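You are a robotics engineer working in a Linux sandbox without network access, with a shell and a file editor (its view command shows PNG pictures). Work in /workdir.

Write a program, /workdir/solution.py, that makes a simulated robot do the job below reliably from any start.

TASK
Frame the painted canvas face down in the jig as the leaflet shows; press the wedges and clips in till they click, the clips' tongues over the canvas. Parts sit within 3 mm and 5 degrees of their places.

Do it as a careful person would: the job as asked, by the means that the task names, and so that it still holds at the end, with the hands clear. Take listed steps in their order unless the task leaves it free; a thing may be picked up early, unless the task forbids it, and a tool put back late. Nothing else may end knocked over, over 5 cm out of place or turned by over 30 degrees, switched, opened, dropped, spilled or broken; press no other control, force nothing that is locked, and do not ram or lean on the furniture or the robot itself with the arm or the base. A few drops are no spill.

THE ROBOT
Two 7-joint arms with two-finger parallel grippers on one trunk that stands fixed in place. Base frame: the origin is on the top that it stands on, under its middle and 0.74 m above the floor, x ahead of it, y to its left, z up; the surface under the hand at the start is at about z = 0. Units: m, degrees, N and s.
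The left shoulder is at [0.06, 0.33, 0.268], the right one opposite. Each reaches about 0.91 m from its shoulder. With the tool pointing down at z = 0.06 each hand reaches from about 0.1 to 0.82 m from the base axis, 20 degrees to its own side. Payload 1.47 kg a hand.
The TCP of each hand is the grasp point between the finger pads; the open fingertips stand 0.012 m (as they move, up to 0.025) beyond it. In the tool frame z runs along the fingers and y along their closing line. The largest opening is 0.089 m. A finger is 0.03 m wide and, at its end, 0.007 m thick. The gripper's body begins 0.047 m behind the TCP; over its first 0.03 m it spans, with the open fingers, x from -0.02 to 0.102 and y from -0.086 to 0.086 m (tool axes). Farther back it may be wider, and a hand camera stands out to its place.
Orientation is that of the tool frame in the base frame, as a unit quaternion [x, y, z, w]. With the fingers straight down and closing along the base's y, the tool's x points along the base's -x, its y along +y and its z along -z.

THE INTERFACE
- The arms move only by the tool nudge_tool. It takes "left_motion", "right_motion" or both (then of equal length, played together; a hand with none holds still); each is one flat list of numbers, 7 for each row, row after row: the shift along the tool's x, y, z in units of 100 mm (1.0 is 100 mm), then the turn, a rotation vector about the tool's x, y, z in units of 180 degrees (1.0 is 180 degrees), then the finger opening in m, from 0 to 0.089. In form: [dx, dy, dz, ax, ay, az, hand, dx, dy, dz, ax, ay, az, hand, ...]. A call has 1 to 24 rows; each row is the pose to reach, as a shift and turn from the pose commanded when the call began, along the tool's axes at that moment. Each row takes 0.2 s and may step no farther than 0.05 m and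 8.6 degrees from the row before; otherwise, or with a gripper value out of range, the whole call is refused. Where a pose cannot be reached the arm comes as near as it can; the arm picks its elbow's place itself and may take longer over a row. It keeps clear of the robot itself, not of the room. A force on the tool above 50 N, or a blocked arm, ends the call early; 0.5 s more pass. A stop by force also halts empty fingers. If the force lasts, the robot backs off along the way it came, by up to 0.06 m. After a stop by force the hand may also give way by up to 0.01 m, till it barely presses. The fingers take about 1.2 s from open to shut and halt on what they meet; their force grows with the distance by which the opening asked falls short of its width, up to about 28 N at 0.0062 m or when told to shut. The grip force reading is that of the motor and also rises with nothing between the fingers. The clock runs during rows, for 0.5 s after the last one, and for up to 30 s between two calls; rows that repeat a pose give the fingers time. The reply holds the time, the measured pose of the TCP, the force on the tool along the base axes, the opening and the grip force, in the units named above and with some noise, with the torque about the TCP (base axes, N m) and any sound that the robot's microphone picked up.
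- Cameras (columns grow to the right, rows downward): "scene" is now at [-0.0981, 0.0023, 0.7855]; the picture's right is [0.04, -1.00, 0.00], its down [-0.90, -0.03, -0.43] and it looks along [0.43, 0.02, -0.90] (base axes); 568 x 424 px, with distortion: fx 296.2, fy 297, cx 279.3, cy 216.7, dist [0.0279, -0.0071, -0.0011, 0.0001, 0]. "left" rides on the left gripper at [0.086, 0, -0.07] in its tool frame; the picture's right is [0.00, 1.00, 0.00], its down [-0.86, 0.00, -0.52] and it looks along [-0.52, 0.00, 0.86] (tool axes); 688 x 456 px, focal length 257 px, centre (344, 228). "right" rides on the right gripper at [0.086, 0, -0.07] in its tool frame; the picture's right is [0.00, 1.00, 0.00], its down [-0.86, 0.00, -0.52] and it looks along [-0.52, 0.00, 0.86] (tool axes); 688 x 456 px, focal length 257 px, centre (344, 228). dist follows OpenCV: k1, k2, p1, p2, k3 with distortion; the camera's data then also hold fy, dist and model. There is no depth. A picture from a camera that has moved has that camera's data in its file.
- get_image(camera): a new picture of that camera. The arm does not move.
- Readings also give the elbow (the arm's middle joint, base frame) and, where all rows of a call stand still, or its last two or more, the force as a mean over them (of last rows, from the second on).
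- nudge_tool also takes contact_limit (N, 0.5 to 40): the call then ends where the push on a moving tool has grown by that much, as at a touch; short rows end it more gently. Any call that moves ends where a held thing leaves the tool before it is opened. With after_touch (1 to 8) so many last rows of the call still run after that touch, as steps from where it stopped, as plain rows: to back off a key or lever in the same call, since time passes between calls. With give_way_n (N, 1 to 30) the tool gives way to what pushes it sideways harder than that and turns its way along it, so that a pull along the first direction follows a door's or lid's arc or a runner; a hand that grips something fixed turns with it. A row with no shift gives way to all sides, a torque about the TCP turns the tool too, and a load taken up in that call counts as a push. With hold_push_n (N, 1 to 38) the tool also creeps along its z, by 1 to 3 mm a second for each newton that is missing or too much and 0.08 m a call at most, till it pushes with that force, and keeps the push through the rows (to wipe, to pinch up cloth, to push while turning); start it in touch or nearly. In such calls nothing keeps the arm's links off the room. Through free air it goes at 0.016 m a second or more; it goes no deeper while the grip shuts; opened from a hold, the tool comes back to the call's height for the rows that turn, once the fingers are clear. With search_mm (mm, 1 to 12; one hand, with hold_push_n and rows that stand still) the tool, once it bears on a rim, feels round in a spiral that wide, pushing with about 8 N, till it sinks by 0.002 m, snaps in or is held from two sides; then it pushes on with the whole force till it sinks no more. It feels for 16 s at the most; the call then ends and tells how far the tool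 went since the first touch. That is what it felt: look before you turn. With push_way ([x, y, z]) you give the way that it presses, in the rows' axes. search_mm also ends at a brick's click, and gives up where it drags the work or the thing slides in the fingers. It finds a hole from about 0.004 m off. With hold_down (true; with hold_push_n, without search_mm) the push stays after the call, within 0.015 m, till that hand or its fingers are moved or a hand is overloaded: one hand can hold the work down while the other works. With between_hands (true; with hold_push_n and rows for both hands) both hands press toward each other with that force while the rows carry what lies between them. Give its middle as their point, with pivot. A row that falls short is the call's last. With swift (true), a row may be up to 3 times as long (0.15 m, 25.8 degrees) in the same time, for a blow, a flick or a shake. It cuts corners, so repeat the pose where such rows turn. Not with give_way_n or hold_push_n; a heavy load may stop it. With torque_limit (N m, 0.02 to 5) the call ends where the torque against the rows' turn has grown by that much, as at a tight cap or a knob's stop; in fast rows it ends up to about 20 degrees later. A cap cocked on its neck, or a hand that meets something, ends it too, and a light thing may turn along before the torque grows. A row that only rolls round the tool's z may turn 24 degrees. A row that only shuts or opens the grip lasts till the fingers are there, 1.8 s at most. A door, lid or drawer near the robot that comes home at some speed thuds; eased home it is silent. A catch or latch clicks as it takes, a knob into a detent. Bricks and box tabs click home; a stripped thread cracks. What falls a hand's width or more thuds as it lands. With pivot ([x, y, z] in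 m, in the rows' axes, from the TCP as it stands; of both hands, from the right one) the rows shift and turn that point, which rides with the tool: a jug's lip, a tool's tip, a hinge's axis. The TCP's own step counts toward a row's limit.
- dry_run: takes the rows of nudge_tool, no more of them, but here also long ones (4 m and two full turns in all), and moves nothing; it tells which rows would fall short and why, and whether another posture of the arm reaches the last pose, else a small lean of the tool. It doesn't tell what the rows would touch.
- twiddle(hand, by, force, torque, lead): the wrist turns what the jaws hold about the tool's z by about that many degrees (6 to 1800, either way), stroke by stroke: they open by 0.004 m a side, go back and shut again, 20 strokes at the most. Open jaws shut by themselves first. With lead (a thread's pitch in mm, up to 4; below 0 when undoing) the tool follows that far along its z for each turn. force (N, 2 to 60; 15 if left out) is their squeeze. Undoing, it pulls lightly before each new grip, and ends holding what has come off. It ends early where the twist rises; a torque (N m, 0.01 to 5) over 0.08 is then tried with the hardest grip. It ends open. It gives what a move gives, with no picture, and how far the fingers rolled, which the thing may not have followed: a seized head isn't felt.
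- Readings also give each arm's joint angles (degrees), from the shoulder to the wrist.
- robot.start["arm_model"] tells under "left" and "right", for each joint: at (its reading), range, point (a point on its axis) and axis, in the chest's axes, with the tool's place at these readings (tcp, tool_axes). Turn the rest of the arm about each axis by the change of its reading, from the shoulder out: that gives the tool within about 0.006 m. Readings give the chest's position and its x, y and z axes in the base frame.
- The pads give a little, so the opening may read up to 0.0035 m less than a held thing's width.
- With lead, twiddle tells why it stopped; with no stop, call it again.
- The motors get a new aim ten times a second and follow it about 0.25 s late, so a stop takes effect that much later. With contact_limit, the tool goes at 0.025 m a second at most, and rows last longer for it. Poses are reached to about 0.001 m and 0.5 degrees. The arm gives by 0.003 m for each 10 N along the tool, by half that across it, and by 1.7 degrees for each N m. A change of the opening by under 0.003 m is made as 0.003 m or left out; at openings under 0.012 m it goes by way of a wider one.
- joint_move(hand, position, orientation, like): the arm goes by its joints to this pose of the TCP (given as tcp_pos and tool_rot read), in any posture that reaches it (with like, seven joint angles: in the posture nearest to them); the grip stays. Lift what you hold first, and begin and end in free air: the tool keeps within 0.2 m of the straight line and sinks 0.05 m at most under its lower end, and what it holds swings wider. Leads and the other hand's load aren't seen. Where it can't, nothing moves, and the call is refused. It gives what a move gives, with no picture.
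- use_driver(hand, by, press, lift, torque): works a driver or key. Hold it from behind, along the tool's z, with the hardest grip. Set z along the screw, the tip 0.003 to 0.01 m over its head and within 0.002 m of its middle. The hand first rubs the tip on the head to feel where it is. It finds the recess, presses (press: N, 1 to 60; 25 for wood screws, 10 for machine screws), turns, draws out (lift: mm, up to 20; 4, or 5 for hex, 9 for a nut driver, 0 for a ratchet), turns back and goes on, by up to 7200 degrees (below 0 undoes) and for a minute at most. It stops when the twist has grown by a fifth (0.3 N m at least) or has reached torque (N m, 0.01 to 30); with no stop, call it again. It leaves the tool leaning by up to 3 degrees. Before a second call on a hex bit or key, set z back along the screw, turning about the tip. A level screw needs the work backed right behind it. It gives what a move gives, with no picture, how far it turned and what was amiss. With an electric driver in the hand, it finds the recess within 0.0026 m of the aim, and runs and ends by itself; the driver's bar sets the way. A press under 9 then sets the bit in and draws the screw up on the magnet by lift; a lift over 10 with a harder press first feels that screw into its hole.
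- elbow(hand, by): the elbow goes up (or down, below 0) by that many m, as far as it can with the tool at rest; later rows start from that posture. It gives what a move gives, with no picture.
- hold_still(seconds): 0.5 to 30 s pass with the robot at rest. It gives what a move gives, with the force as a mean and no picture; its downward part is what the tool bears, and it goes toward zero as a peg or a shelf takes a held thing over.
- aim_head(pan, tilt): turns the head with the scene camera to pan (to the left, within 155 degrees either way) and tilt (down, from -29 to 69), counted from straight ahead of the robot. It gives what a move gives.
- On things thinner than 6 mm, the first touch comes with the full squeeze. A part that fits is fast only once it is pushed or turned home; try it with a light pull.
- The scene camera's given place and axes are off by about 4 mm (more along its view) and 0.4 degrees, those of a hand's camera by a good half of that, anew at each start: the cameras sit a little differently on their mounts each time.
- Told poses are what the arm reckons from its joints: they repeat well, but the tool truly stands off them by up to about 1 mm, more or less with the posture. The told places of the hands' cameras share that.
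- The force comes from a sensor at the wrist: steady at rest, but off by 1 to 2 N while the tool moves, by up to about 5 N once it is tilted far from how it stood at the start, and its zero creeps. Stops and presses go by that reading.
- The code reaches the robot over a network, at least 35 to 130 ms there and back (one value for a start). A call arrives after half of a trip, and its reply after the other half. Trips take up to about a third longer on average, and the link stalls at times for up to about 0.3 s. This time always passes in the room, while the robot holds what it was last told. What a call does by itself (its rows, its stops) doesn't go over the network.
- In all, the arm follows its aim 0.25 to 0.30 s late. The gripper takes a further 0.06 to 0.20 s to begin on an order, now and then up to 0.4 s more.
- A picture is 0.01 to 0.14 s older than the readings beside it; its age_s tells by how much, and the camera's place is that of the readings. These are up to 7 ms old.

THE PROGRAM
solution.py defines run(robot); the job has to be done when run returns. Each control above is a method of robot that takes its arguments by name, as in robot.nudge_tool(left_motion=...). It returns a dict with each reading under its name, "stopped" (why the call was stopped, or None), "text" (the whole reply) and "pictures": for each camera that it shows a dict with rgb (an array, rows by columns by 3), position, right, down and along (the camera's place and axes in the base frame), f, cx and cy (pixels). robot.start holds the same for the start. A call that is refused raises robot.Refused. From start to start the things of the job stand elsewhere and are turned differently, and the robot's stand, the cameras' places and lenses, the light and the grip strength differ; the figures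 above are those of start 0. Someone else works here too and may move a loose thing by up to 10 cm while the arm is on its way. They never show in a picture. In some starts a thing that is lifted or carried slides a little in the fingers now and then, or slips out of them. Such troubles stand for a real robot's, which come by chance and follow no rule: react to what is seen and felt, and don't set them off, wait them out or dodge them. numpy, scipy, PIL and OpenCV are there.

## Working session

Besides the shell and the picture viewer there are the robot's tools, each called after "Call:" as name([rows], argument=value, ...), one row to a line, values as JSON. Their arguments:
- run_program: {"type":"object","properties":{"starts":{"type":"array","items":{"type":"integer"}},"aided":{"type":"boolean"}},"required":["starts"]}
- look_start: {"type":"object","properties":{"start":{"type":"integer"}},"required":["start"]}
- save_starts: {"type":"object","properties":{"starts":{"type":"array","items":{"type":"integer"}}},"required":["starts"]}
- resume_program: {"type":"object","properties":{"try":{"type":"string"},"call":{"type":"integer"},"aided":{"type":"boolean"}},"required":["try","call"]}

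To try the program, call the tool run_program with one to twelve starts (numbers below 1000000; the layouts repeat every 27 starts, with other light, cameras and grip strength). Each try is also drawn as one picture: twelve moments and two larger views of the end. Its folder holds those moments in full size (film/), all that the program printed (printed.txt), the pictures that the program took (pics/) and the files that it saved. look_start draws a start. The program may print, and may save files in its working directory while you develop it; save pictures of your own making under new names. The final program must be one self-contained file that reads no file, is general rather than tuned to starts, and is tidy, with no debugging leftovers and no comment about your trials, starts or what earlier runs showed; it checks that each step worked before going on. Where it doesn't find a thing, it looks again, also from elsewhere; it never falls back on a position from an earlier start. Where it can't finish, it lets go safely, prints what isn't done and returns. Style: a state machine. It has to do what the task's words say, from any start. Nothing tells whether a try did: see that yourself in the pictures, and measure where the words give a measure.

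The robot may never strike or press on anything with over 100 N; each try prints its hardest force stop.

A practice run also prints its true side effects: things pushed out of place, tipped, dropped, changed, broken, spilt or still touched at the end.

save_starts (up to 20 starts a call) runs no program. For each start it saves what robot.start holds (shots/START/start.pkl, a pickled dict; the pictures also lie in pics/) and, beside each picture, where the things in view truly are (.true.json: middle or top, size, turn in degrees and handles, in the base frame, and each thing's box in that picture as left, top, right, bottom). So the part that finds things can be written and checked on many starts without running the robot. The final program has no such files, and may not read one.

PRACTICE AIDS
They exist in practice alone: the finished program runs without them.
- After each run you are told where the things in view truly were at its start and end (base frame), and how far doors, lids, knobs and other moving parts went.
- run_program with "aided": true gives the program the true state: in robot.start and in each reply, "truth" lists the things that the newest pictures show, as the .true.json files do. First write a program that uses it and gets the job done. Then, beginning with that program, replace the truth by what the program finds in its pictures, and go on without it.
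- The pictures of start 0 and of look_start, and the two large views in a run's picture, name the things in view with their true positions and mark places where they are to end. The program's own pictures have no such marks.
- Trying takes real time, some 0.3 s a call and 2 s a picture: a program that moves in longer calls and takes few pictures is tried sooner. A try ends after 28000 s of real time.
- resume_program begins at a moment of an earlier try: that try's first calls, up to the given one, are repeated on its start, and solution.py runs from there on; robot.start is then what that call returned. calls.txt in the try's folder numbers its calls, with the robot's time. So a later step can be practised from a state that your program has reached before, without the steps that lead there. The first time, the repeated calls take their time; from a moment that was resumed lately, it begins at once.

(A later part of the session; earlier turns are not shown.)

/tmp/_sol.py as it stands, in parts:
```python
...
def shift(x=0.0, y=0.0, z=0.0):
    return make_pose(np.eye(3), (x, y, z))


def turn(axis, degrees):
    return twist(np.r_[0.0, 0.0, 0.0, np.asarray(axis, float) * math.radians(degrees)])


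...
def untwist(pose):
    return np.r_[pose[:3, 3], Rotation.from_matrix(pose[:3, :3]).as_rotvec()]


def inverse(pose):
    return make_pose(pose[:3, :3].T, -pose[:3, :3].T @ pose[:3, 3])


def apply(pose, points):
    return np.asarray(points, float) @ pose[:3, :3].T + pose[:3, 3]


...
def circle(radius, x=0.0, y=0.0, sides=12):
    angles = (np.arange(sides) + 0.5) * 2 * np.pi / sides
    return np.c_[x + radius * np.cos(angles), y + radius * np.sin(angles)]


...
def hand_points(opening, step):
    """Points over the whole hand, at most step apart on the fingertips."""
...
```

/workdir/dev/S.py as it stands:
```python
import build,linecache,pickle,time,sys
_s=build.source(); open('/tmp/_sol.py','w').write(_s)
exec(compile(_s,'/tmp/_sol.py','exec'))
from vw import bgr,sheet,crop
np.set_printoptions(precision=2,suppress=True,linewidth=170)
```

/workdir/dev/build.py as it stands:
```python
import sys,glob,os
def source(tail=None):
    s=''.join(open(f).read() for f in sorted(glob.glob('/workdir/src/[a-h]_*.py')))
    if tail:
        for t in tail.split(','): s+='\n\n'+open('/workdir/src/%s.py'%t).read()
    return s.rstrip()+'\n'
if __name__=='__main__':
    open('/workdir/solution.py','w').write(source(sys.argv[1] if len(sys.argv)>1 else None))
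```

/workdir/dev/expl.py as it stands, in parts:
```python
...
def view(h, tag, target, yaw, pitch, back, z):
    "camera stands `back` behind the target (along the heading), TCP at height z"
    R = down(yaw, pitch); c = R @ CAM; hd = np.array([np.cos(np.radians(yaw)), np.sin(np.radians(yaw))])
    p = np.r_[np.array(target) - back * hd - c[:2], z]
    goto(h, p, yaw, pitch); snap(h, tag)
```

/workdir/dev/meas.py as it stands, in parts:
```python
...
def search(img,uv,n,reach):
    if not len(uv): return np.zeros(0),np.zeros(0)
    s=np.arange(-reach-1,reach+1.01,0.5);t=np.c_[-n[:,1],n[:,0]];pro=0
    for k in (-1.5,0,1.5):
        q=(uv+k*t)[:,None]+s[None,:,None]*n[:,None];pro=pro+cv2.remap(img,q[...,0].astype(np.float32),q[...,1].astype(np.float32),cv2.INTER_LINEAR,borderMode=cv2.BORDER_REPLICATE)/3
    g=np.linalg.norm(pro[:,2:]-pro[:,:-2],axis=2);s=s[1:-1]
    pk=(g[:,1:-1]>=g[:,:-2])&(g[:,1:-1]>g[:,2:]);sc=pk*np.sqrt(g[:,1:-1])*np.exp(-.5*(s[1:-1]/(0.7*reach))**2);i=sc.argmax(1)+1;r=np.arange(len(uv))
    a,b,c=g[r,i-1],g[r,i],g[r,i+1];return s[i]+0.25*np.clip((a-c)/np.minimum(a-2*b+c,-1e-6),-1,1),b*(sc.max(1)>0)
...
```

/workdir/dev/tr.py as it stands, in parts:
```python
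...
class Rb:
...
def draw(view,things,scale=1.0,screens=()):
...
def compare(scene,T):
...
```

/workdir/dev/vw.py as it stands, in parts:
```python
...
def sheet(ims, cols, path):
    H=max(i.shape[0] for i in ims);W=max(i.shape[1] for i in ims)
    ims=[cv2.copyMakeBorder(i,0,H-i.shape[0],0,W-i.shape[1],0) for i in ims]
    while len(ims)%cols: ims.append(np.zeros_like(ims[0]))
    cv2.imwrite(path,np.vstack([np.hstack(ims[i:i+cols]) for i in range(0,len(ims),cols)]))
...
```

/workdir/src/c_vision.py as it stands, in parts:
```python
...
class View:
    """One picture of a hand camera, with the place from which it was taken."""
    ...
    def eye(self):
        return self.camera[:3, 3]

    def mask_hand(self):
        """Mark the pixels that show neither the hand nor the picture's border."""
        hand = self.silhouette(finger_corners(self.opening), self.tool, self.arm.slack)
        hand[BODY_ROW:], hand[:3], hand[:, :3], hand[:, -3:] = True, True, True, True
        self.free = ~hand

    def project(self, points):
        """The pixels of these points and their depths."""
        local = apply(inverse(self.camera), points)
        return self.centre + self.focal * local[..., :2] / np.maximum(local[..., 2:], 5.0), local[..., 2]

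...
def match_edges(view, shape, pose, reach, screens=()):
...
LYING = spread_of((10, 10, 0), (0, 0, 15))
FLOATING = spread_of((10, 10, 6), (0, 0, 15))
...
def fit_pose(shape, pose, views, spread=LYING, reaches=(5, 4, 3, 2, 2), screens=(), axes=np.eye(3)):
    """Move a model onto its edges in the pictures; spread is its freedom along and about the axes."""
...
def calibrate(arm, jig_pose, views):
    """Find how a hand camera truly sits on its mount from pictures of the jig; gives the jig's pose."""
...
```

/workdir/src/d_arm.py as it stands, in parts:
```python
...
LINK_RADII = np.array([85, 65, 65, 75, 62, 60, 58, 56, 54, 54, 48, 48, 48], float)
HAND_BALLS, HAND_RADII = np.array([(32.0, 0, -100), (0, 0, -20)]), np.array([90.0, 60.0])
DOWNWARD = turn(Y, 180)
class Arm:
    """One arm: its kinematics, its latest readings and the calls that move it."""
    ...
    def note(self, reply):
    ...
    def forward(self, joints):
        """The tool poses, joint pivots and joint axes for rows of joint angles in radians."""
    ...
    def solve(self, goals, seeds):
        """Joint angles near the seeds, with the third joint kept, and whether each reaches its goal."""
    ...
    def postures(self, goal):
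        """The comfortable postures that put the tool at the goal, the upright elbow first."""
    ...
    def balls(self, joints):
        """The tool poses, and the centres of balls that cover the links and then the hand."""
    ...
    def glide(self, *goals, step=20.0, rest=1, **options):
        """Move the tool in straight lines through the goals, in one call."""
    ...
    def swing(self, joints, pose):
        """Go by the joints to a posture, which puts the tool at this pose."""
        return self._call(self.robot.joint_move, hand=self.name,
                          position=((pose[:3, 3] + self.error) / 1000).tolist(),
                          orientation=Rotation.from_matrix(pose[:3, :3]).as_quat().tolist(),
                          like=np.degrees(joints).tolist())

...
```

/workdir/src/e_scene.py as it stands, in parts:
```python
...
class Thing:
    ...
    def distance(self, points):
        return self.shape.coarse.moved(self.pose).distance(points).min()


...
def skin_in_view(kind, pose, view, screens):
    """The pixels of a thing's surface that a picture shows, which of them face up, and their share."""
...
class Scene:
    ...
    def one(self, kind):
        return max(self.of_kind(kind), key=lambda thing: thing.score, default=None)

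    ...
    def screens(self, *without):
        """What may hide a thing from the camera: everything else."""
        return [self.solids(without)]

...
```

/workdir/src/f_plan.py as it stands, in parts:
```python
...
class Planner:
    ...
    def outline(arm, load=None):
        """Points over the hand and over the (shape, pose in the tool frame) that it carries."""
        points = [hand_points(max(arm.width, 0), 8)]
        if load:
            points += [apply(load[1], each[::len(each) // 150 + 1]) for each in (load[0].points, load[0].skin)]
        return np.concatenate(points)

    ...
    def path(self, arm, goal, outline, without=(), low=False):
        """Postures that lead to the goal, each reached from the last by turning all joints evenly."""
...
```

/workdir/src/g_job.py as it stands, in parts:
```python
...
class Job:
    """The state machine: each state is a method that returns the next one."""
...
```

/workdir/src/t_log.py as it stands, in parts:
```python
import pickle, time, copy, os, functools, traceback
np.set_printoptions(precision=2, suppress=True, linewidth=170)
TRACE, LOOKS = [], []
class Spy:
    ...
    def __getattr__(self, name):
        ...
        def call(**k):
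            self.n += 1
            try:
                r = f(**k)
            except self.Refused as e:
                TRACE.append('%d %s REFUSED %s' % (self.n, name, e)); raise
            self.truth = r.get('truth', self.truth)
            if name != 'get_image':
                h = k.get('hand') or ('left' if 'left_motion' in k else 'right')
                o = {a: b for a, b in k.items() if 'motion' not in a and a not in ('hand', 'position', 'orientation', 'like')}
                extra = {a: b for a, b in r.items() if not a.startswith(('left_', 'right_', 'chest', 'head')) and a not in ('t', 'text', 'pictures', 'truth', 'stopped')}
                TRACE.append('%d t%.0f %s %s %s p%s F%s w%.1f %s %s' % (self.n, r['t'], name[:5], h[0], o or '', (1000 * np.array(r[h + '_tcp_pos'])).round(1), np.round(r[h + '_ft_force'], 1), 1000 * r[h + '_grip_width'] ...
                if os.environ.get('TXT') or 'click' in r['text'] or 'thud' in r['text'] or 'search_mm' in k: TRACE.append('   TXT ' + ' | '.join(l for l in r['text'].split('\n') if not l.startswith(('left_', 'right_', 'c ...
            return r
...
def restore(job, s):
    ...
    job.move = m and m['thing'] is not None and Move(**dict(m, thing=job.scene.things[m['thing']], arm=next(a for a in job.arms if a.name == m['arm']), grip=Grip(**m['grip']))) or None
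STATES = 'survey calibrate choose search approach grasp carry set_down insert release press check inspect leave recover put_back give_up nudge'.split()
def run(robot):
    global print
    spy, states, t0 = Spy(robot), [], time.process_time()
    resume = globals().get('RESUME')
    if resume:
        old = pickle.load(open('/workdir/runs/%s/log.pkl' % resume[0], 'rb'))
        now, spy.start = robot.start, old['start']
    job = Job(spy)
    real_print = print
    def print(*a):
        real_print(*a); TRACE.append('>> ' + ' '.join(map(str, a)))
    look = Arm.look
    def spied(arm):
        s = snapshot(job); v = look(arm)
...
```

```bash
cd /workdir; cut -c1-200 runs/007_start1/trace.txt | sed -n '1,200p' | grep -v "^== \(grasp\|carry\|release\|insert\|check\|choose\)" | awk 'NR>16' | head -125
```

```text
16 t33 joint l  p[330.6 155.  314.1] F[ 0.4 -1.7  0.5] w0.0  
17 look left
18 t35 joint l  p[329.6 404.6 314. ] F[ 0.1 -1.6  0.7] w0.0  
19 look left
== calibrate @19 cpu1
20 t41 joint l  p[306.2 -99.5  57. ] F[-0.1 -0.2 -0.2] w0.0  
21 t42 nudge l {'contact_limit': 4.0} p[ 305.4 -100.1   41.3] F[-0.4  0.2 -0.4] w0.0  {"left joints allow a turn about the tool's z of": [90.0, -330.0]}
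22 t44 nudge l {'contact_limit': 2.5} p[305.5 -99.9  37.9] F[-0.2  0.2  0.4] w0.0 stopped in row 7 (left hand): the force on the tool changed by as much as was asked; the commanded pose now lies on th
23 t46 nudge l  p[305.1 -99.6  77.8] F[-0.1  0.  -0.4] w0.0  {"left joints allow a turn about the tool's z of": [60.0, -330.0]}
24 t47 joint l  p[302.2 -99.7 183.6] F[-0.3  0.1  0. ] w0.0  
25 look left
26 t54 joint l  p[ 305.5 -105.9  155. ] F[-0.1  0.4  0.2] w0.0  
27 look left
28 t56 joint l  p[289.3 -99.8 127.1] F[-0.1 -0.1 -0.2] w0.0  
29 look left
30 t59 joint l  p[306.1 -72.   97.8] F[-0.1  0.   0. ] w0.0  
31 look left
32 t62 joint l  p[351.9 298.5 215.6] F[-0.1  0.2 -0.1] w0.0  
33 t64 joint l  p[300.1 620.1 331.8] F[-0.1 -0.1 -0.1] w0.0  
34 t67 joint r  p[ 295.6 -353.8  193.4] F[-0.1 -0.1 -0.5] w0.0  
35 t69 joint r  p[ 305.6 -100.8   56.8] F[-0.1  0.3 -0.1] w0.0  
36 t71 nudge r {'contact_limit': 4.0} p[ 305.3 -100.7   41.7] F[ 0.   0.2 -0.4] w0.0  {"right joints allow a turn about the tool's z of": [310.0, -30.0]}
37 t73 nudge r {'contact_limit': 2.5} p[ 305.6 -100.4   36.8] F[-0.1  0.1  0. ] w0.0 stopped in row 8 (right hand): the force on the tool changed by as much as was asked; the commanded pose now lies o
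38 t74 nudge r  p[ 305.  -100.5   76.6] F[ 0.   0.2 -0.3] w0.0  {"right joints allow a turn about the tool's z of": [360.0, -40.0]}
39 t76 joint r  p[ 300.8 -100.   184.2] F[-0.1  0.2 -0.3] w0.0  
40 look right
41 t82 joint r  p[304.3 -94.5 155.7] F[-0.3  0.1 -0.2] w0.0  
42 look right
43 t85 joint r  p[ 288.8 -101.2  127.8] F[-0.3  0.3  0.3] w0.0  
44 look right
45 t88 joint r  p[ 306.5 -127.5   99.3] F[-0.1  0.4 -0.2] w0.0  
46 look right
== approach @46 cpu10 moulding [211.  87.   8.]->('moulding', 0) left w30 cost0.3
47 t98 nudge l  p[299.6 620.6 331.5] F[-0.2  0.3 -0.3] w38.9  {"left joints allow a turn about the tool's z of": [240.0, -240.0]}
48 t101 joint r  p[ 298.9 -618.6  330.3] F[-0.2  0.3 -0.1] w0.0  
49 t103 joint l  p[266.1 303.9 207.2] F[-0.1  0.7 -0.1] w38.9  
50 t105 joint l  p[211.1  83.1  83. ] F[-0.2 -0.2  0.2] w38.9  
51 look left
52 t107 nudge l  p[211.5  84.5  67.9] F[ 0.   0.2 -0.1] w38.9  {"left joints allow a turn about the tool's z of": [100.0, -340.0]}
53 t110 nudge l {'contact_limit': 4.0} p[212.7  83.1  34.9] F[ 0.3  0.3 -0.1] w38.9  {"left joints allow a turn about the tool's z of": [60.0, -340.0]}
54 t111 nudge l  p[212.7  83.1  34.9] F[0.2 0.2 0. ] w30.0  {"left joints allow a turn about the tool's z of": [60.0, -340.0]}
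55 t112 nudge l  p[213.1  82.9  64.7] F[-0.3 -0.2 -0.8] w30.0  {"left joints allow a turn about the tool's z of": [60.0, -340.0]}
56 t114 joint l  p[ 304.2 -192.6   94.6] F[ 0.   0.  -0.9] w30.0  
== set_down @56 cpu11
57 look left
58 t116 nudge l  p[ 305.9 -194.7   75.1] F[ 0.1  0.1 -0.7] w30.0  {"left joints allow a turn about the tool's z of": [90.0, -320.0]}
59 t118 nudge l {'contact_limit': 4.0} p[ 305.6 -195.2   56.5] F[ 0.2  0.  -0.7] w30.0  {"left joints allow a turn about the tool's z of": [90.0, -320.0]}
60 t119 nudge l {'contact_limit': 8} p[ 305.4 -194.    56.2] F[-0.2  0.  -1. ] w30.0  {"left joints allow a turn about the tool's z of": [90.0, -320.0]}
61 t120 nudge l {'contact_limit': 6} p[ 305.6 -193.5   47.8] F[-0.3 -0.7  0.6] w30.0  {"left joints allow a turn about the tool's z of": [90.0, -320.0]}
>> gap moulding ('moulding', 0) 0.1 0.0
62 t121 nudge l  p[ 305.4 -193.7   46.6] F[-0.1 -0.4 -0.1] w39.5  {"left joints allow a turn about the tool's z of": [90.0, -320.0]}
63 t123 nudge l  p[ 305.3 -193.3   94.8] F[-0.1 -0.1 -0.5] w39.5  {"left joints allow a turn about the tool's z of": [90.0, -320.0]}
64 look left
>> check moulding [ 0.18 -0.09  0.08 -0.    0.   -0.  ] (np.float64(0.7690923531329655), np.float64(1.0))
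== approach @64 cpu11 moulding [409. 189.   9.]->('moulding', 2) left w30 cost0.1
65 t124 nudge l  p[ 305.3 -193.4   94.5] F[-0.1  0.  -0.5] w39.5  {"left joints allow a turn about the tool's z of": [90.0, -320.0]}
66 t128 joint l  p[408.4 192.7  82.8] F[-0.1  0.  -0.2] w39.5  
67 look left
68 t130 nudge l  p[409.5 190.1  67.9] F[0.  0.1 0. ] w39.5  {"left joints allow a turn about the tool's z of": [190.0, -150.0]}
69 t132 nudge l {'contact_limit': 4.0} p[409.3 191.9  34.8] F[ 0.   0.3 -0.4] w39.5  {"left joints allow a turn about the tool's z of": [200.0, -160.0]}
70 t134 nudge l  p[409.3 191.8  35. ] F[0.2 0.1 0. ] w30.0  {"left joints allow a turn about the tool's z of": [200.0, -160.0]}
71 t135 nudge l  p[409.8 191.9  64.7] F[-0.2  0.2 -0.7] w30.0  {"left joints allow a turn about the tool's z of": [190.0, -150.0]}
72 t137 joint l  p[307.7  -8.1  95.3] F[ 0.3 -0.1 -0.7] w30.0  
== set_down @72 cpu12
73 look left
74 t139 nudge l  p[304.9  -8.7  74.2] F[ 0.1  0.5 -0.6] w30.0  {"left joints allow a turn about the tool's z of": [230.0, -120.0]}
75 t141 nudge l {'contact_limit': 4.0} p[305.   -8.6  55.9] F[-0.4  0.  -0.7] w30.0  {"left joints allow a turn about the tool's z of": [270.0, -120.0]}
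76 t142 nudge l {'contact_limit': 8} p[306.   -8.9  56. ] F[-0.1  0.2 -0.8] w30.0  {"left joints allow a turn about the tool's z of": [270.0, -120.0]}
77 t144 nudge l {'contact_limit': 6} p[305.4 -10.1  47.3] F[-0.1  0.1  0.4] w30.0 stopped in row 4 (left hand): the force on the tool changed by as much as was asked; the commanded pose now lies on th
>> gap moulding ('moulding', 2) 0.2 0.0
78 t145 nudge l  p[305.3 -10.   47.2] F[-0.4  0.   0.1] w39.5  {"left joints allow a turn about the tool's z of": [270.0, -120.0]}
79 t147 nudge l  p[305.1 -10.7  95.6] F[ 0.   0.  -0.2] w39.5  {"left joints allow a turn about the tool's z of": [230.0, -120.0]}
80 look left
>> check moulding [-0.    0.34  0.1  -0.    0.   -0.  ] (np.float64(0.7623366346128225), np.float64(1.0))
== approach @80 cpu13 moulding [ 277. -286.    8.]->('moulding', 1) left w30 cost0.1
81 t148 nudge l  p[305.1 -10.6  95.4] F[ 0.   0.1 -0.1] w39.5  {"left joints allow a turn about the tool's z of": [230.0, -120.0]}
82 t152 joint l  p[ 277.6 -289.5   83. ] F[ 0.1  0.2 -0.4] w39.5  
83 look left
84 t153 nudge l  p[ 276.7 -290.7   67.9] F[ 0.   0.3 -0.2] w39.5  {"left joints allow a turn about the tool's z of": [80.0, -300.0]}
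85 t156 nudge l {'contact_limit': 4.0} p[ 275.7 -290.8   34.4] F[-0.1  0.1  0.3] w39.5  {"left joints allow a turn about the tool's z of": [90.0, -280.0]}
86 t157 nudge l  p[ 275.7 -290.9   34.7] F[-0.1 -0.1  0.6] w30.0  {"left joints allow a turn about the tool's z of": [90.0, -280.0]}
87 t159 nudge l  p[ 276.1 -290.6   64.6] F[-0.1  0.2 -0.8] w30.0  {"left joints allow a turn about the tool's z of": [80.0, -300.0]}
88 t161 joint l  p[ 397.  -102.3   94.5] F[-0.3  0.3 -0.4] w30.0  
== set_down @88 cpu13
89 look left
90 t162 nudge l  p[ 398.9 -103.8   74.7] F[ 0.1  0.2 -0.9] w30.0  {"left joints allow a turn about the tool's z of": [170.0, -250.0]}
91 t165 nudge l {'contact_limit': 4.0} p[ 399.3 -104.3   58.9] F[-0.2  0.8  0.8] w30.0 stopped in row 7 (left hand): the force on the tool changed by as much as was asked; the commanded pose now lies 
92 t166 nudge l {'contact_limit': 8} p[ 399.2 -104.6   58.8] F[0.6 0.6 5.7] w30.0  {"left joints allow a turn about the tool's z of": [170.0, -250.0]}
93 t167 nudge l {'contact_limit': 6} p[ 399.  -104.4   58.7] F[0.1 0.5 0.4] w30.0 stopped in row 2 (left hand): the force on the tool changed by as much as was asked; the commanded pose now lies on th
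>> gap moulding ('moulding', 1) 12.7 0.0
94 t168 nudge l  p[ 398.2 -104.3   58.8] F[-0.1 -0.1  0.1] w39.5  {"left joints allow a turn about the tool's z of": [170.0, -250.0]}
95 t170 nudge l  p[ 398.5 -103.9  106.9] F[-0.1 -0.2 -0.2] w39.5  {"left joints allow a turn about the tool's z of": [170.0, -250.0]}
96 look left
>> check moulding [-0.39  0.32  0.37  0.   -0.    0.02] (np.float64(0.4358757773273106), np.float64(1.0))
== approach @96 cpu14 moulding [ 346. -355.    8.]->('moulding', 3) right w30 cost0.7
97 t172 nudge r  p[ 299.5 -618.3  330.3] F[ 0.1  0.5 -0.2] w38.9  {"right joints allow a turn about the tool's z of": [240.0, -240.0]}
98 t175 joint l  p[389.1 323.8 219.7] F[-0.3  0.2  0.1] w39.5  
99 t177 joint l  p[300.9 618.9 331.9] F[-0.1  0.1 -0.4] w39.5  
100 t179 joint r  p[ 344.8 -357.5   82.2] F[-0.6  0.6 -0.4] w38.9  
101 look right
102 t180 nudge r  p[ 345.1 -356.6   66.1] F[-0.1  0.7 -0.5] w38.9  {"right joints allow a turn about the tool's z of": [230.0, -210.0]}
103 t183 nudge r {'contact_limit': 4.0} p[ 345.3 -356.9   34. ] F[-0.2  0.4  0.1] w38.9  {"right joints allow a turn about the tool's z of": [190.0, -180.0]}
104 t184 nudge r  p[ 345.3 -356.9   34.1] F[0.1 0.3 0. ] w30.0  {"right joints allow a turn about the tool's z of": [190.0, -180.0]}
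105 t186 nudge r  p[ 345.2 -356.7   63.4] F[ 0.1  0.5 -1.1] w30.0  {"right joints allow a turn about the tool's z of": [230.0, -210.0]}
106 t190 joint r  p[212.  -97.7  93.6] F[ 0.3  0.3 -1.2] w30.0  
== set_down @106 cpu15
107 look right
108 t191 nudge r  p[211.  -99.8  73.5] F[ 0.   0.3 -1. ] w30.0  {"right joints allow a turn about the tool's z of": [70.0, -360.0]}
109 t193 nudge r {'contact_limit': 4.0} p[210.  -99.8  53.9] F[ 0.1  0.4 -1. ] w30.0  {"right joints allow a turn about the tool's z of": [60.0, -360.0]}
110 t194 nudge r {'contact_limit': 8} p[211.4 -99.7  55.1] F[ 0.1  0.4 -1.1] w30.0  {"right joints allow a turn about the tool's z of": [60.0, -360.0]}
111 t196 nudge r {'contact_limit': 6} p[212.3 -98.8  46.4] F[0.9 0.5 0.3] w30.0 stopped in row 4 (right hand): the force on the tool changed by as much as was asked; the commanded pose now lies on the
>> gap moulding ('moulding', 3) 0.5 0.0
112 t197 nudge r  p[212.2 -98.9  46.2] F[ 0.2  0.5 -0.3] w39.5  {"right joints allow a turn about the tool's z of": [60.0, -360.0]}
113 t198 nudge r  p[211.9 -98.9  94.3] F[ 0.4  0.5 -0.3] w39.5  {"right joints allow a turn about the tool's z of": [70.0, -360.0]}
114 look right
>> check moulding [-1.16  0.49 -0.07 -0.    0.    0.  ] (np.float64(0.6865219595104093), np.float64(0.988950276243094))
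== approach @114 cpu15 wedge [194. 261.   7.]->('wedge', 1) right w12 cost1.5
115 t200 nudge r  p[212.  -98.8  94.4] F[ 0.2  0.6 -0.3] w20.4  {"right joints allow a turn about the tool's z of": [70.0, -360.0]}
116 joint_move REFUSED it found no way there; nothing moved
>> Trouble: the right arm refused a move: it found no way there; nothing moved
```

View /workdir/runs/007_start1/film.png

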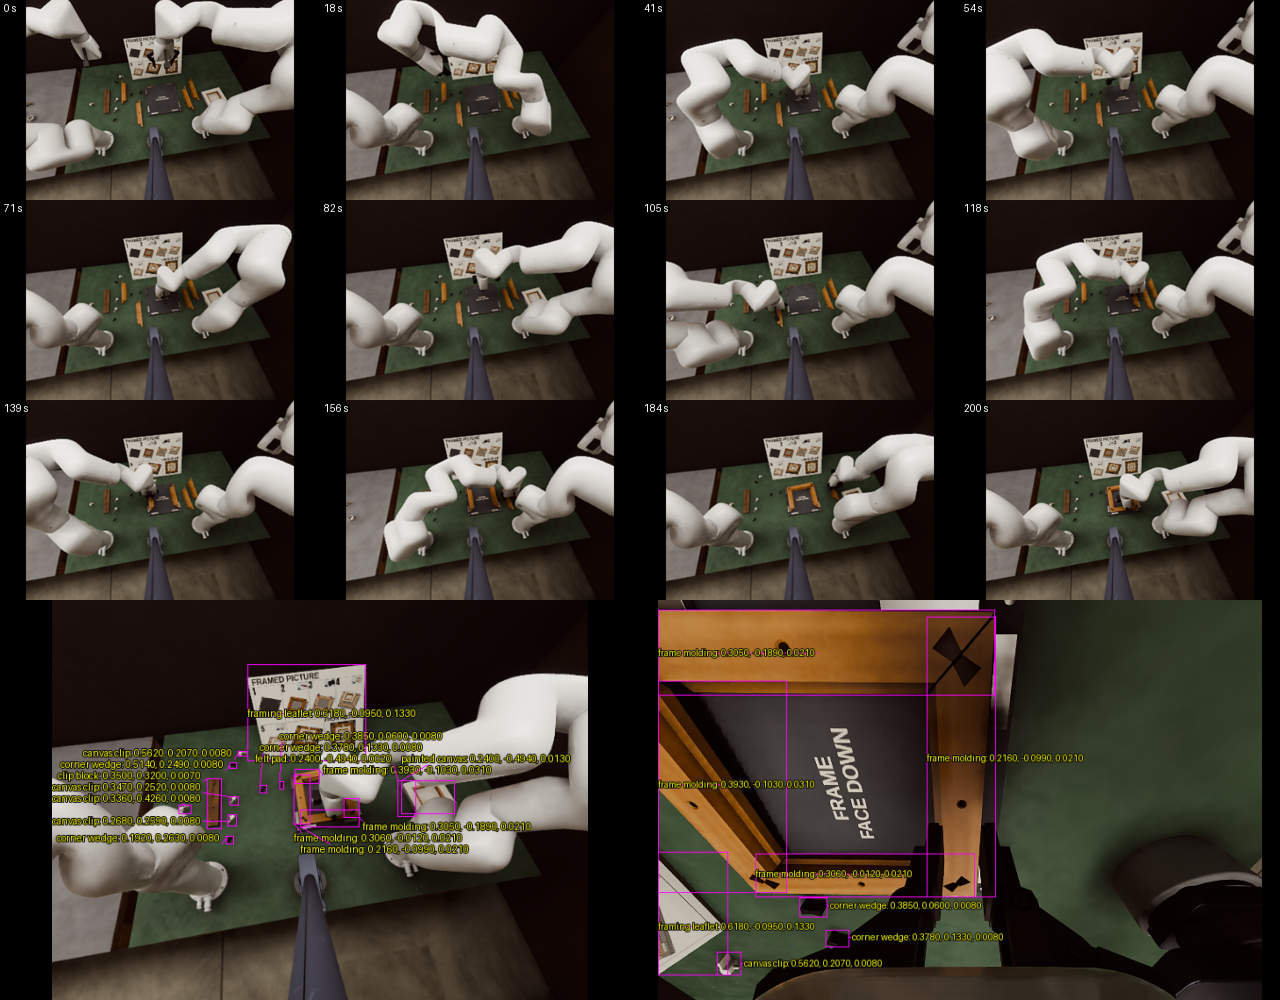

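```bash
cd /workdir; python3 - <<'E'
def sub(p,a,b,n=1):
    s=open(p).read(); assert a in s,(p,a); open(p,'w').write(s.replace(a,b) if n==0 else s.replace(a,b,n))
sub('src/t_log.py',"if not a.startswith(('left_', 'right_', 'chest', 'head')) and a not","if not a.startswith(('left', 'right', 'chest', 'head')) and a not")
sub('src/t_log.py',"r['stopped'] or ''","('TOUCH' if 'as was asked' in (r['stopped'] or '') else r['stopped'] or '')")
sub('src/t_log.py',"o or '', (1000","' '.join('%s=%s' % (a[:4], b) for a, b in o.items()), (1000")
E
cat > dev/lg.py <<'E'
from tr import *
from PIL import Image
exec(open('/workdir/src/t_log.py').read().split('STATES =')[0].replace('np.set_printoptions','#'))
class Log:
    def __init__(s,run):
        s.dir=glob.glob('/workdir/runs/%s*'%run)[0]; s.D=pickle.load(open(s.dir+'/log.pkl','rb'))
        s.looks={l['n']:l for l in s.D['looks']}
        s.files=sorted(glob.glob(s.dir+'/pics/*_left.png')+glob.glob(s.dir+'/pics/*_right.png'),key=lambda f:int(os.path.basename(f).split('_')[0]))
        s.files=[f for f in s.files if not os.path.basename(f).startswith('000_')][-len(s.looks):]
        s.files=dict(zip(s.looks,s.files))
    def job(s,snap):
        rb=Rb();rb.start=s.D['start'];j=Job(rb);restore(j,snap);return j
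    def state(s,n,name=None):
        return s.job([x for x in s.D['states'] if x[0]==n and name in (None,x[1])][0][2])
    def at(s,n,job=None):
        l=s.looks[n];j=job or s.job(l['snap']);a=next(a for a in j.arms if a.name==l['arm'])
        cam=l['told']@a.mount;a.pose=shift(*-a.error)@l['told'];a.width=l['opening']
        pic=dict(rgb=np.array(Image.open(s.files[n]).convert('RGB')),right=cam[:3,0],down=cam[:3,1],along=cam[:3,2],position=cam[:3,3]/1000,f=l['focal'],cx=l['centre'][0]+.5,cy=l['centre'][1]+.5)
        return j,View(a,pic)
    def after(s,n):
        return s.job([x for x in s.D['states'] if x[0]>=n][0][2])
    def truth(s,n): return s.looks[n]['truth']
def zoom(view,things,centre,half=60,scale=5,screens=(),dots=True):
    c=view.project(np.asarray(centre,float))[0];u0,v0=int(c[0]-half),int(c[1]-half)
    im=cv2.warpAffine(bgr(dict(rgb=view.rgb)),np.array([[scale,0,(.5-u0)*scale-.5],[0,scale,(.5-v0)*scale-.5]]),(int(2*half*scale),)*2,flags=cv2.INTER_CUBIC)
    im=(255*(im/255.)**0.7).astype(np.uint8)
    for t in things if dots else []:
        e=match_edges(view,t.shape,t.pose,2,screens)
        if len(e.points):
            for u,v in (view.project(e.points)[0]+.5-(u0,v0))*scale: cv2.circle(im,(int(u),int(v)),1,(255,255,0),-1)
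    return im
def d6(a,b): return untwist(inverse(a)@b)*[1,1,1,57.3,57.3,57.3]
E
cd dev; cat > t4.py <<'E'
from lg import *
L=Log('007');ims=[]
j=L.state(46,'choose')
for a in j.arms: print(a.name,a.error,d6(np.eye(4),a.correction))
print(j.scene.one('jig').pose[:3,3]);print(compare(j.scene,[t for t in {(t['name'],tuple(t['centre'])):t for n in L.looks if n<47 for t in L.truth(n) or []}.values()]))
for n in (83,89):
    j,v=L.at(n);k=L.after(n);ims.append(draw(v,k.scene.things,1.3,k.scene.screens(*k.scene.things)))
    print(n,[(t.kind,t.pose[:3,3]) for t in k.scene.things if t.kind in('jig','moulding')]); print([ (t['centre'],t['yaw']) for t in L.truth(n) if 'mold' in t['name']])
sheet(ims,2,'/workdir/pics/m1.png')
E
python3 t4.py
```

```text
right [-0.37  1.24  0.54] [-1.39 -0.52 -3.44 -0.17  0.37 -0.18]
left [0.   0.   1.64] [ 3.79  0.16  2.95  0.12 -0.39  0.6 ]
[ 305.32 -100.67    0.  ]
mo 2/0/0.96, mo 1/0/0.90, mo 1/1/0.82, mo 2/1/0.79, ca 1/0/0.88, we 3/0/0.66, cl 2/0/0.62, we 1/0/0.70, cl 1/0/0.73, we 1/0/0.71, cl 2/0/0.74, we 2/0/0.64, cl 2/0/0.80, bl 1/0/0.92, le 2/0/0.82, jig[ 305. -101.] 0.74
83 [('jig', array([ 304.59, -101.93,   -0.3 ])), ('moulding', array([ 303.21, -208.14,   11.7 ])), ('moulding', array([305.51,   4.83,  11.81])), ('moulding', array([ 277.29, -305.34,    0.  ])), ('moulding', array([ 345.58, -373.53,    0.  ]))]
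[([0.305, -0.189, 0.021], 0.0), ([0.305, -0.013, 0.021], -180.0), ([0.276, -0.286, 0.009], 3.0), ([0.346, -0.353, 0.009], 0.0)]
89 [('jig', array([ 305.  , -100.79,   -0.37])), ('moulding', array([ 304.  , -207.08,   11.94])), ('moulding', array([306.82,   5.47,  11.8 ])), ('moulding', array([ 412.28, -101.46,   60.42])), ('moulding', array([ 345.58, -373.53,    0.  ]))]
[([0.305, -0.189, 0.021], 0.0), ([0.305, -0.013, 0.021], -180.0), ([0.393, -0.101, 0.069], 90.0), ([0.346, -0.353, 0.009], 0.0)]
```

View /workdir/pics/m1.png

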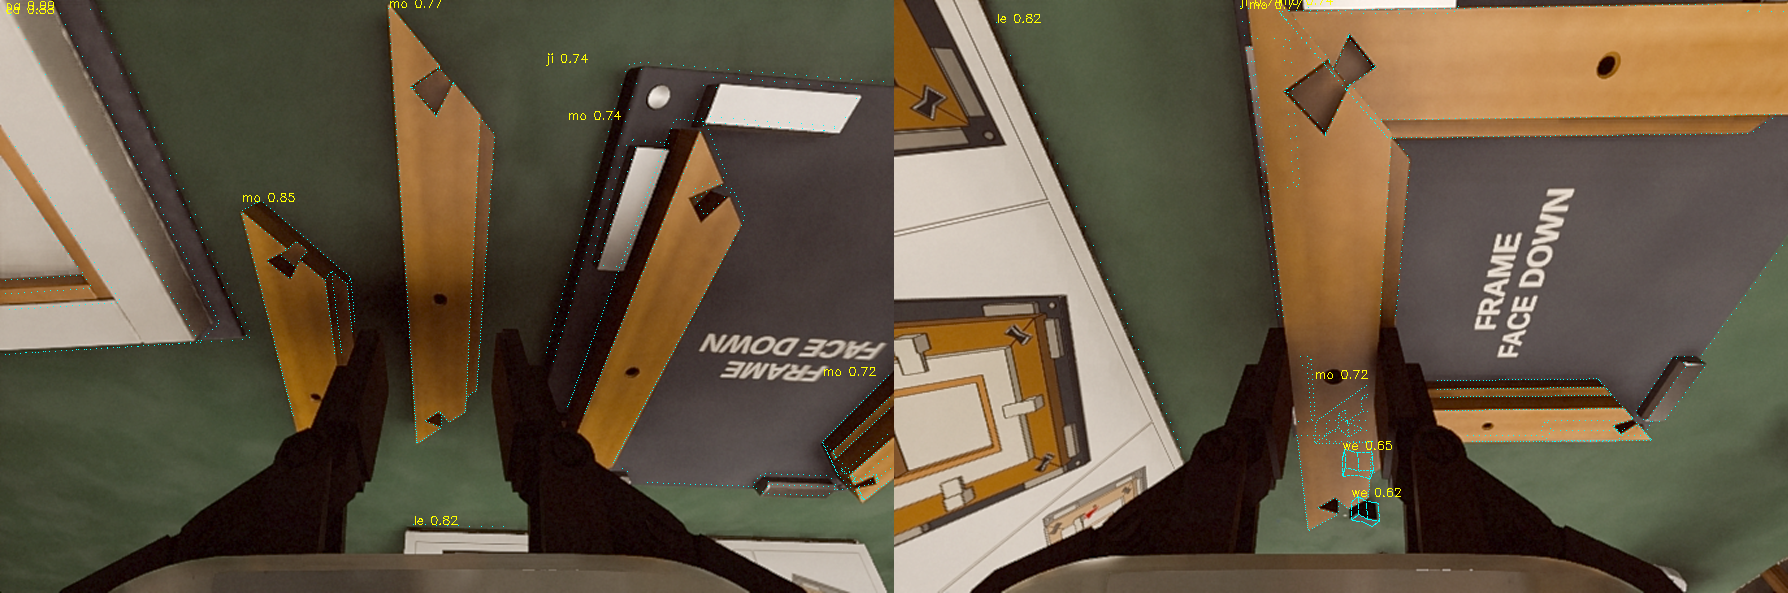

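```bash
cd /workdir/dev; cat > t5.py <<'E'
from lg import *
L=Log('007');ims=[]
j=L.state(46,'choose');jig=j.scene.one('jig')
for n in L.looks:
    if n>46: break
    _,v=L.at(n,j);v.mask_hand();sc=j.scene.screens(jig)
    sh=skin_in_view('jig',jig.pose,v,sc)[2]
    if sh<.3: continue
    p=fit_pose(jig.shape,jig.pose,[v],LYING,(4,3,2,2),sc);q=fit_pose(jig.shape,jig.pose,[v],FLOATING,(4,3,2,2),sc)
    e=match_edges(v,jig.shape,jig.pose,2,sc);w=e.weights>.5
    print(n,v.arm.name,round(sh,2),v.eye.round(),d6(jig.pose,p)[[0,1,5]],d6(jig.pose,q)[[0,1,2,5]],'rms',np.sqrt(np.mean(e.offsets[w]**2)).round(2),w.sum())
    if n in (25,31): 
        im=zoom(v,[jig],jig.middle,240,2,sc);ims.append(im)
sheet(ims,2,'/workdir/pics/m1.png')
E
python3 t5.py
```

```text
7 right 1.0 [331.  58. 423.] [-0.13  0.69  0.95] [-0.18  0.14 -1.33  0.95] rms 0.97 575
9 right 0.55 [ 331. -192.  423.] [-2.05  0.75  0.78] [-2.07  0.75 -0.08  0.78] rms 1.07 370
15 left 0.7 [333. -60. 415.] [-1.04  0.62  0.21] [-1.04  0.64  0.03  0.22] rms 0.81 417
25 left 0.98 [218. -96. 252.] [ 0.12  0.22 -0.01] [ 0.19  0.3   0.77 -0.03] rms 0.64 430
27 left 0.96 [310. -22. 223.] [-0.18 -0.02 -0.02] [-0.13  0.04  0.21  0.  ] rms 0.48 340
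29 left 0.89 [ 373. -104.  195.] [ 0.07 -0.05  0.02] [ 0.34 -0.14  0.34 -0.02] rms 0.51 283
31 left 0.76 [ 302. -156.  166.] [ 0.01 -0.44  0.01] [-0.02 -0.11 -0.23 -0.01] rms 0.5 252
40 right 0.98 [ 214. -104.  257.] [-0.07  0.04  0.86] [-0.06  0.04  0.38  0.84] rms 1.18 413
42 right 0.93 [ 306. -183.  228.] [0.08 0.02 0.84] [ 0.08  0.04 -0.06  0.83] rms 1.16 356
44 right 0.91 [ 376. -100.  200.] [-0.05  0.01  0.89] [-0.15  0.01 -0.2   0.89] rms 1.32 250
46 right 0.8 [305. -42. 172.] [ 0.08 -0.28  0.89] [ 0.07 -0.3  -0.02  0.89] rms 1.26 235
```

View /workdir/pics/m1.png

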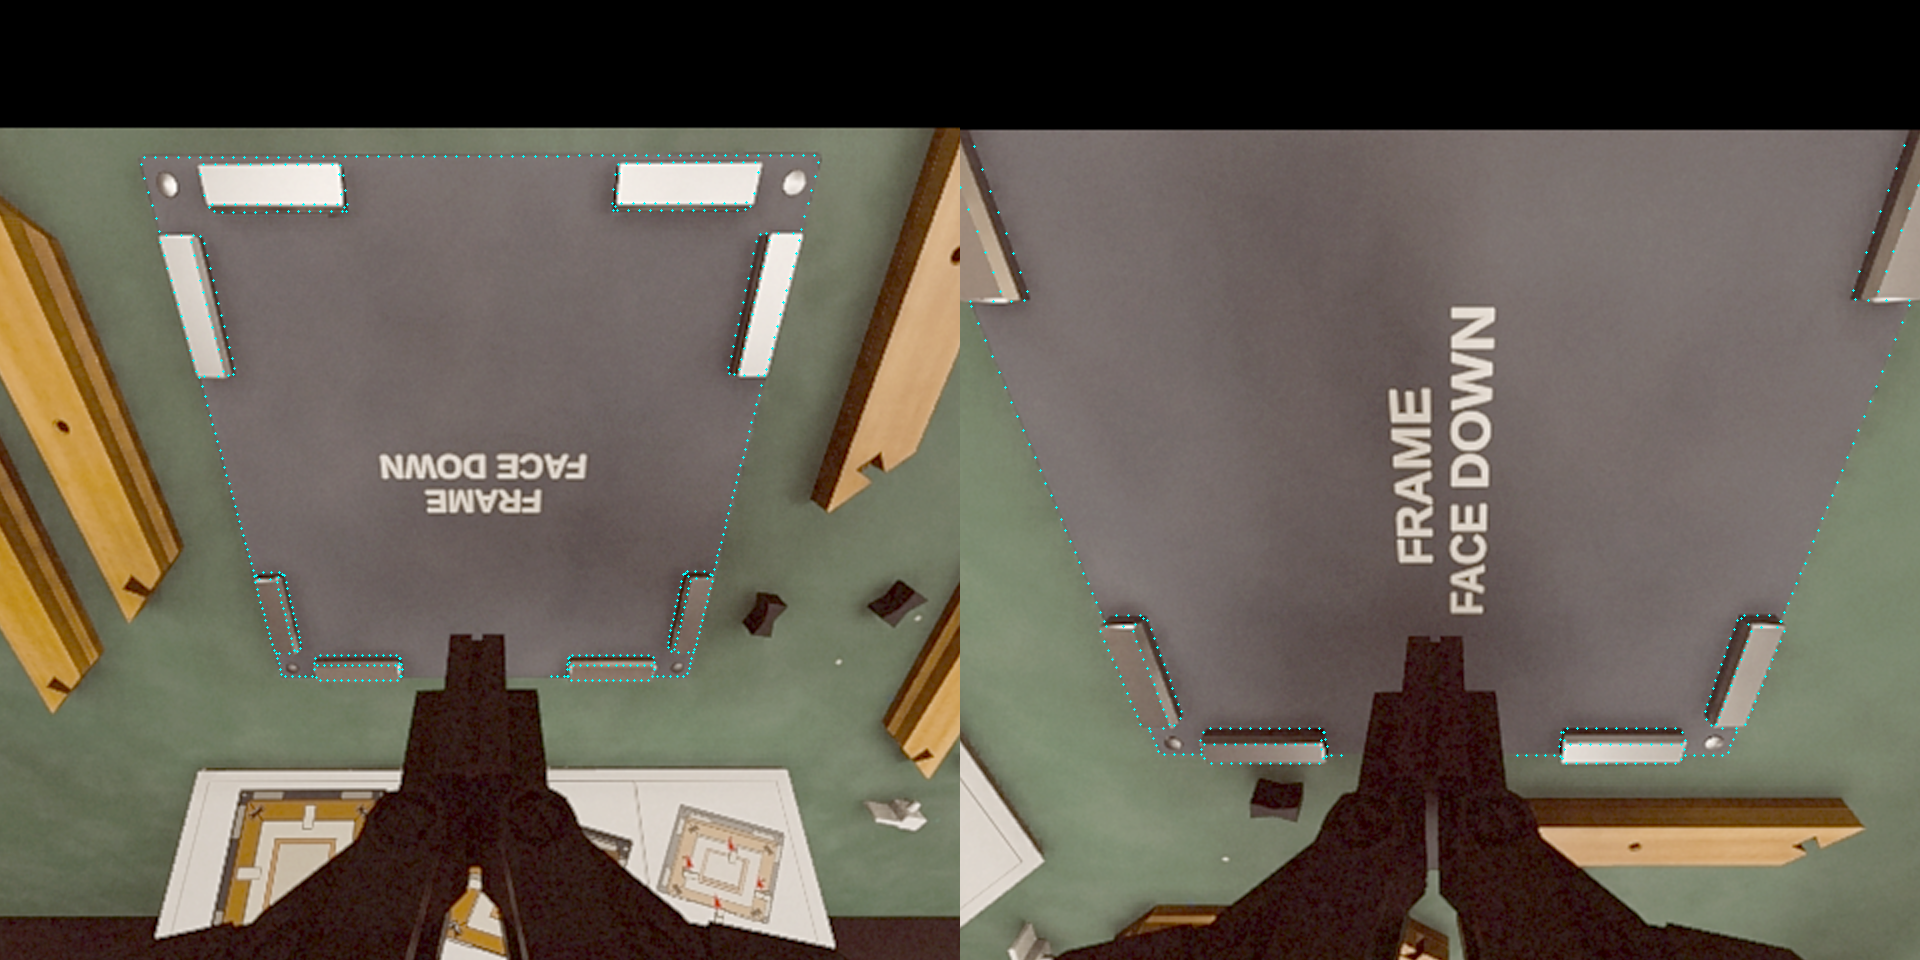

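```bash
cd /workdir/dev; cat > t6.py <<'E'
from lg import *
L=Log('007')
j=L.state(114,'approach');m=j.move;a=m.arm;a.width=20
r=j.planner.path(a,m.pick,j.planner.outline(a))
print(np.degrees(a.joints).round());print(np.degrees(r).round(),a.forward(r)[0][:,:3,3].round())
for q in r:
    P,B=a.balls(q[None]);print((j.scene.fixed.distance(B[0])-np.r_[LINK_RADII,HAND_RADII]).round(), j.scene.fixed.distance(apply(P[0],hand_points(20,8))).min())
# calibration with survey views
for name in ('left','right'):
    j=L.state(46,'choose');jig=j.scene.one('jig');a=next(a for a in j.arms if a.name==name)
    vs=[L.at(n,j)[1] for n in L.looks if n<47 and L.looks[n]['arm']==name];a.correction=np.eye(4)
    p=calibrate(a,jig.pose,vs);print(name,d6(np.eye(4),a.correction),d6(np.eye(4),p))
    for v in vs:
        if skin_in_view('jig',p,v,())[2]>.3: print('   ',d6(p,fit_pose(jig.shape,p,[v],FLOATING,(4,3,2,2))))
E
python3 t6.py
```

```text
[ 53. -26.   5. 166.   2.  39. 145.]
[[ 77.  35.   0.  92.   0.  52. 114.]] [[194. 261.  81.]]
[-149.  -56.   16.   50.   46.   50.   72.  109.   89.   41.   39.   39.   39.   29.   27.] 44.974217096991715
left [ 3.37  0.05  2.9   0.09 -0.21  0.3 ] [ 305.36 -100.63    0.     -0.     -0.     -0.22]
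    [ 0.09  0.36 -0.09 -0.    0.    0.14]
    [ 0.17  0.36  0.8  -0.   -0.   -0.04]
    [-0.12 -0.02  0.24 -0.   -0.   -0.01]
    [ 0.27 -0.17  0.36  0.   -0.   -0.02]
    [ 0.03 -0.15 -0.22 -0.   -0.   -0.01]
right [-0.69  0.17 -3.39 -0.    0.12  0.22] [ 305.26 -100.73   -0.      0.     -0.     -0.17]
    [ 0.02 -0.13 -0.85 -0.   -0.    0.07]
    [-0.17  0.48 -0.72 -0.    0.   -0.06]
    [-0.13 -0.03  0.37  0.    0.   -0.04]
    [ 0.13  0.01 -0.02  0.    0.   -0.06]
    [-0.01 -0.03 -0.09  0.   -0.   -0.  ]
    [ 0.05 -0.33 -0.21  0.   -0.    0.14]
```

```bash
cd /workdir; cat > src/t_y.py <<'E'
import pickle
np.set_printoptions(precision=1, suppress=True, linewidth=170)
def run(robot):
    old = pickle.load(open('/workdir/runs/007_start1/log.pkl', 'rb'))
    class R: pass
    r = R(); r.start = old['start']; r.Refused = robot.Refused; r.nudge_tool = robot.nudge_tool; r.joint_move = robot.joint_move
    a = Arm(r, 'right'); a.note(robot.start); a.asked = 20
    def dry(*goals):
        rows = []
        for g in goals:
            m = untwist(inverse(a.pose) @ g); rows += list(np.r_[m[:3] / 100, m[3:] / np.pi, 0.02])
        d = robot.dry_run(right_motion=rows)
        return {k: v for k, v in d.items() if k not in ('text', 'pictures', 'truth')}
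    q = np.radians([77, 35, 0, 92, 0, 52, 114.]); g = a.forward(q[None])[0][0]
    print(dry(g))
    for dx, dy in ((0, -120), (0, -90), (0, -60), (0, -30), (60, 0), (30, 0), (0, 0)):
        p = shift(dx, dy) @ g; j = a.solve(p, q[None])[0][0]
        print(dx, dy, dry(p))
        try:
            a.swing(j, p); print('  ok', a.reply['t'], np.degrees(a.joints), np.degrees(j))
        except Trouble as e: print('  ', e)
E
python3 dev/build.py t_y
```

```text
(no output)
```

Call:
resume_program(try="007_start1", call=115, aided=true)

```text
start 1: the program ran to its end; ended at 208 s after 15 calls; force stops 0; side effects: none; picture: runs/008_start1/film.png
truly, at the start (base frame, m): frame molding middle [0.212, 0.088, 0.009], turned 0.0 degrees; frame molding middle [0.409, 0.188, 0.009], turned 179.0 degrees; frame molding middle [0.276, -0.286, 0.009], turned 3.0 degrees; frame molding middle [0.346, -0.353, 0.009], turned 0.0 degrees; painted canvas middle [0.24, -0.494, 0.013], turned -83.0 degrees; corner wedge middle [0.192, 0.263, 0.008], turned 98.0 degrees; canvas clip middle [0.336, 0.426, 0.008], turned 147.0 degrees; corner wedge middle [0.378, 0.133, 0.008], turned -77.0 degrees; canvas clip middle [0.347, 0.252, 0.008], turned 7.0 degrees; corner wedge middle [0.385, 0.06, 0.008], turned -54.0 degrees; canvas clip middle [0.562, 0.207, 0.008], turned 125.0 degrees; corner wedge middle [0.514, 0.249, 0.008], turned 14.0 degrees; canvas clip middle [0.268, 0.259, 0.008], turned 9.0 degrees; clip block middle [0.35, 0.32, 0.007], turned -90.0 degrees; framing leaflet middle [0.618, -0.095, 0.133], turned -90.0 degrees
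truly, at the end (base frame, m): frame molding middle [0.305, -0.189, 0.021], turned 0.0 degrees; frame molding middle [0.306, -0.012, 0.021], turned 180.0 degrees; frame molding middle [0.393, -0.103, 0.031], turned 91.0 degrees; frame molding middle [0.216, -0.099, 0.021], turned -90.0 degrees; painted canvas middle [0.24, -0.494, 0.013], turned -83.0 degrees; corner wedge middle [0.192, 0.263, 0.008], turned 98.0 degrees; canvas clip middle [0.336, 0.426, 0.008], turned 147.0 degrees; corner wedge middle [0.378, 0.133, 0.008], turned -77.0 degrees; canvas clip middle [0.347, 0.252, 0.008], turned 7.0 degrees; corner wedge middle [0.385, 0.06, 0.008], turned -54.0 degrees; canvas clip middle [0.562, 0.207, 0.008], turned 125.0 degrees; corner wedge middle [0.514, 0.249, 0.008], turned 14.0 degrees; canvas clip middle [0.268, 0.259, 0.008], turned 9.0 degrees; clip block middle [0.35, 0.32, 0.007], turned -90.0 degrees
{'stopped': None, 'right hand would fall short': 'row 1 (row 1: the arm would meet the other arm; short by 0.046 m and 7.0 degrees; no clear posture reaches the last pose from here; it does with the tool turned by [-12.0, 9.0, 0.0] degrees about the base axes)'}
0 -120 {'stopped': None, 'every row is in reach': ''}
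  ok 201.9 [ 72.7  15.4   1.2 122.6  -0.5  40.9 111.2] [ 73.9  15.4   0.  122.6   0.1  41.  110.8]
0 -90 {'stopped': None, 'every row is in reach': ''}
  ok 203.1 [ 73.4  20.1   1.5 115.6  -0.9  43.2 112.5] [ 74.8  20.    0.  115.8   0.1  43.2 111.7]
0 -60 {'stopped': None, 'every row is in reach': ''}
  ok 204.3 [ 74.   24.8   1.8 108.6  -1.2  45.7 113.5] [ 75.6  24.8   0.  108.5   0.   45.7 112.6]
0 -30 {'stopped': None, 'right hand would fall short': 'row 1 (row 1: the arm would meet the other arm; short by 0.016 m and 0.0 degrees; no clear posture reaches the last pose from here; it does with the tool turned by [-12.0, 9.0, 0.0] degrees about the base axes)'}
   the right arm refused a move: it found no way there; nothing moved
60 0 {'stopped': None, 'every row is in reach': ''}
  ok 206.0 [ 70.8  38.3   1.1  86.6  -0.8  54.2 109.1] [ 71.6  38.1   0.   86.8   0.1  54.1 108.6]
30 0 {'stopped': None, 'every row is in reach': ''}
  ok 207.2 [ 73.1  36.4   1.4  89.8  -1.2  52.7 112. ] [ 74.3  36.4   0.   89.6   0.1  52.9 111.2]
0 0 {'stopped': None, 'right hand would fall short': 'row 1 (row 1: the arm would meet the other arm; short by 0.026 m and 0.0 degrees; no clear posture reaches the last pose from here; it does with the tool turned by [-12.0, 9.0, 0.0] degrees about the base axes)'}
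   the right arm refused a move: it found no way there; nothing moved
```

```bash
cd /workdir; cat > src/t_y.py <<'E'
import pickle, re
np.set_printoptions(precision=1, suppress=True, linewidth=170)
def run(robot):
    old = pickle.load(open('/workdir/runs/007_start1/log.pkl', 'rb'))
    class R: pass
    r = R(); r.start = old['start']; r.Refused = robot.Refused; r.nudge_tool = robot.nudge_tool; r.joint_move = robot.joint_move
    a = Arm(r, 'right'); a.note(robot.start); a.asked = 20
    out = []
    def dry(*goals):
        rows = []
        for g in goals:
            m = untwist(inverse(a.pose) @ g); rows += list(np.r_[m[:3] / 100, m[3:] / np.pi, 0.02])
        return robot.dry_run(right_motion=rows).get('right hand would fall short', '')
    a.glide(shift(z=60) @ a.pose)
    for name, c, dirs in (('other', (60, 330), (-20, -60)), ('post', (0, 0), (0, -35)), ('own', (60, -330), (60, 0))):
        for d in dirs:
            for h in range(0, 360, 45):
                u = np.array([np.cos(np.radians(d)), np.sin(np.radians(d)), 0]); c3 = np.r_[c, 0]
                R0 = turn(Z, d + h) @ DOWNWARD
                p = shift(*(c3 + 290 * u + 150 * Z)) @ R0
                q = a.postures(p)
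                if not len(q): continue
                try: a.swing(q[0], p)
                except Trouble as e: print(name, d, h, 'refused'); continue
                for z in (35,):
                    t = dry(shift(*(c3 + 290 * u + z * Z)) @ R0, shift(*(c3 + 60 * u + z * Z)) @ R0)
                    m = re.search(r'row 2: (.*?); short by ([\d.]+) m and ([\d.]+)', t)
                    out.append((name, d, h, z, t, a.joints.copy()))
                    print(name, d, h, (m.group(1), 60 + 1000 * float(m.group(2)), m.group(3)) if m else t[:150])
    pickle.dump(out, open('probe.pkl', 'wb'))
E
python3 dev/build.py t_y
```

```text
(no output)
```

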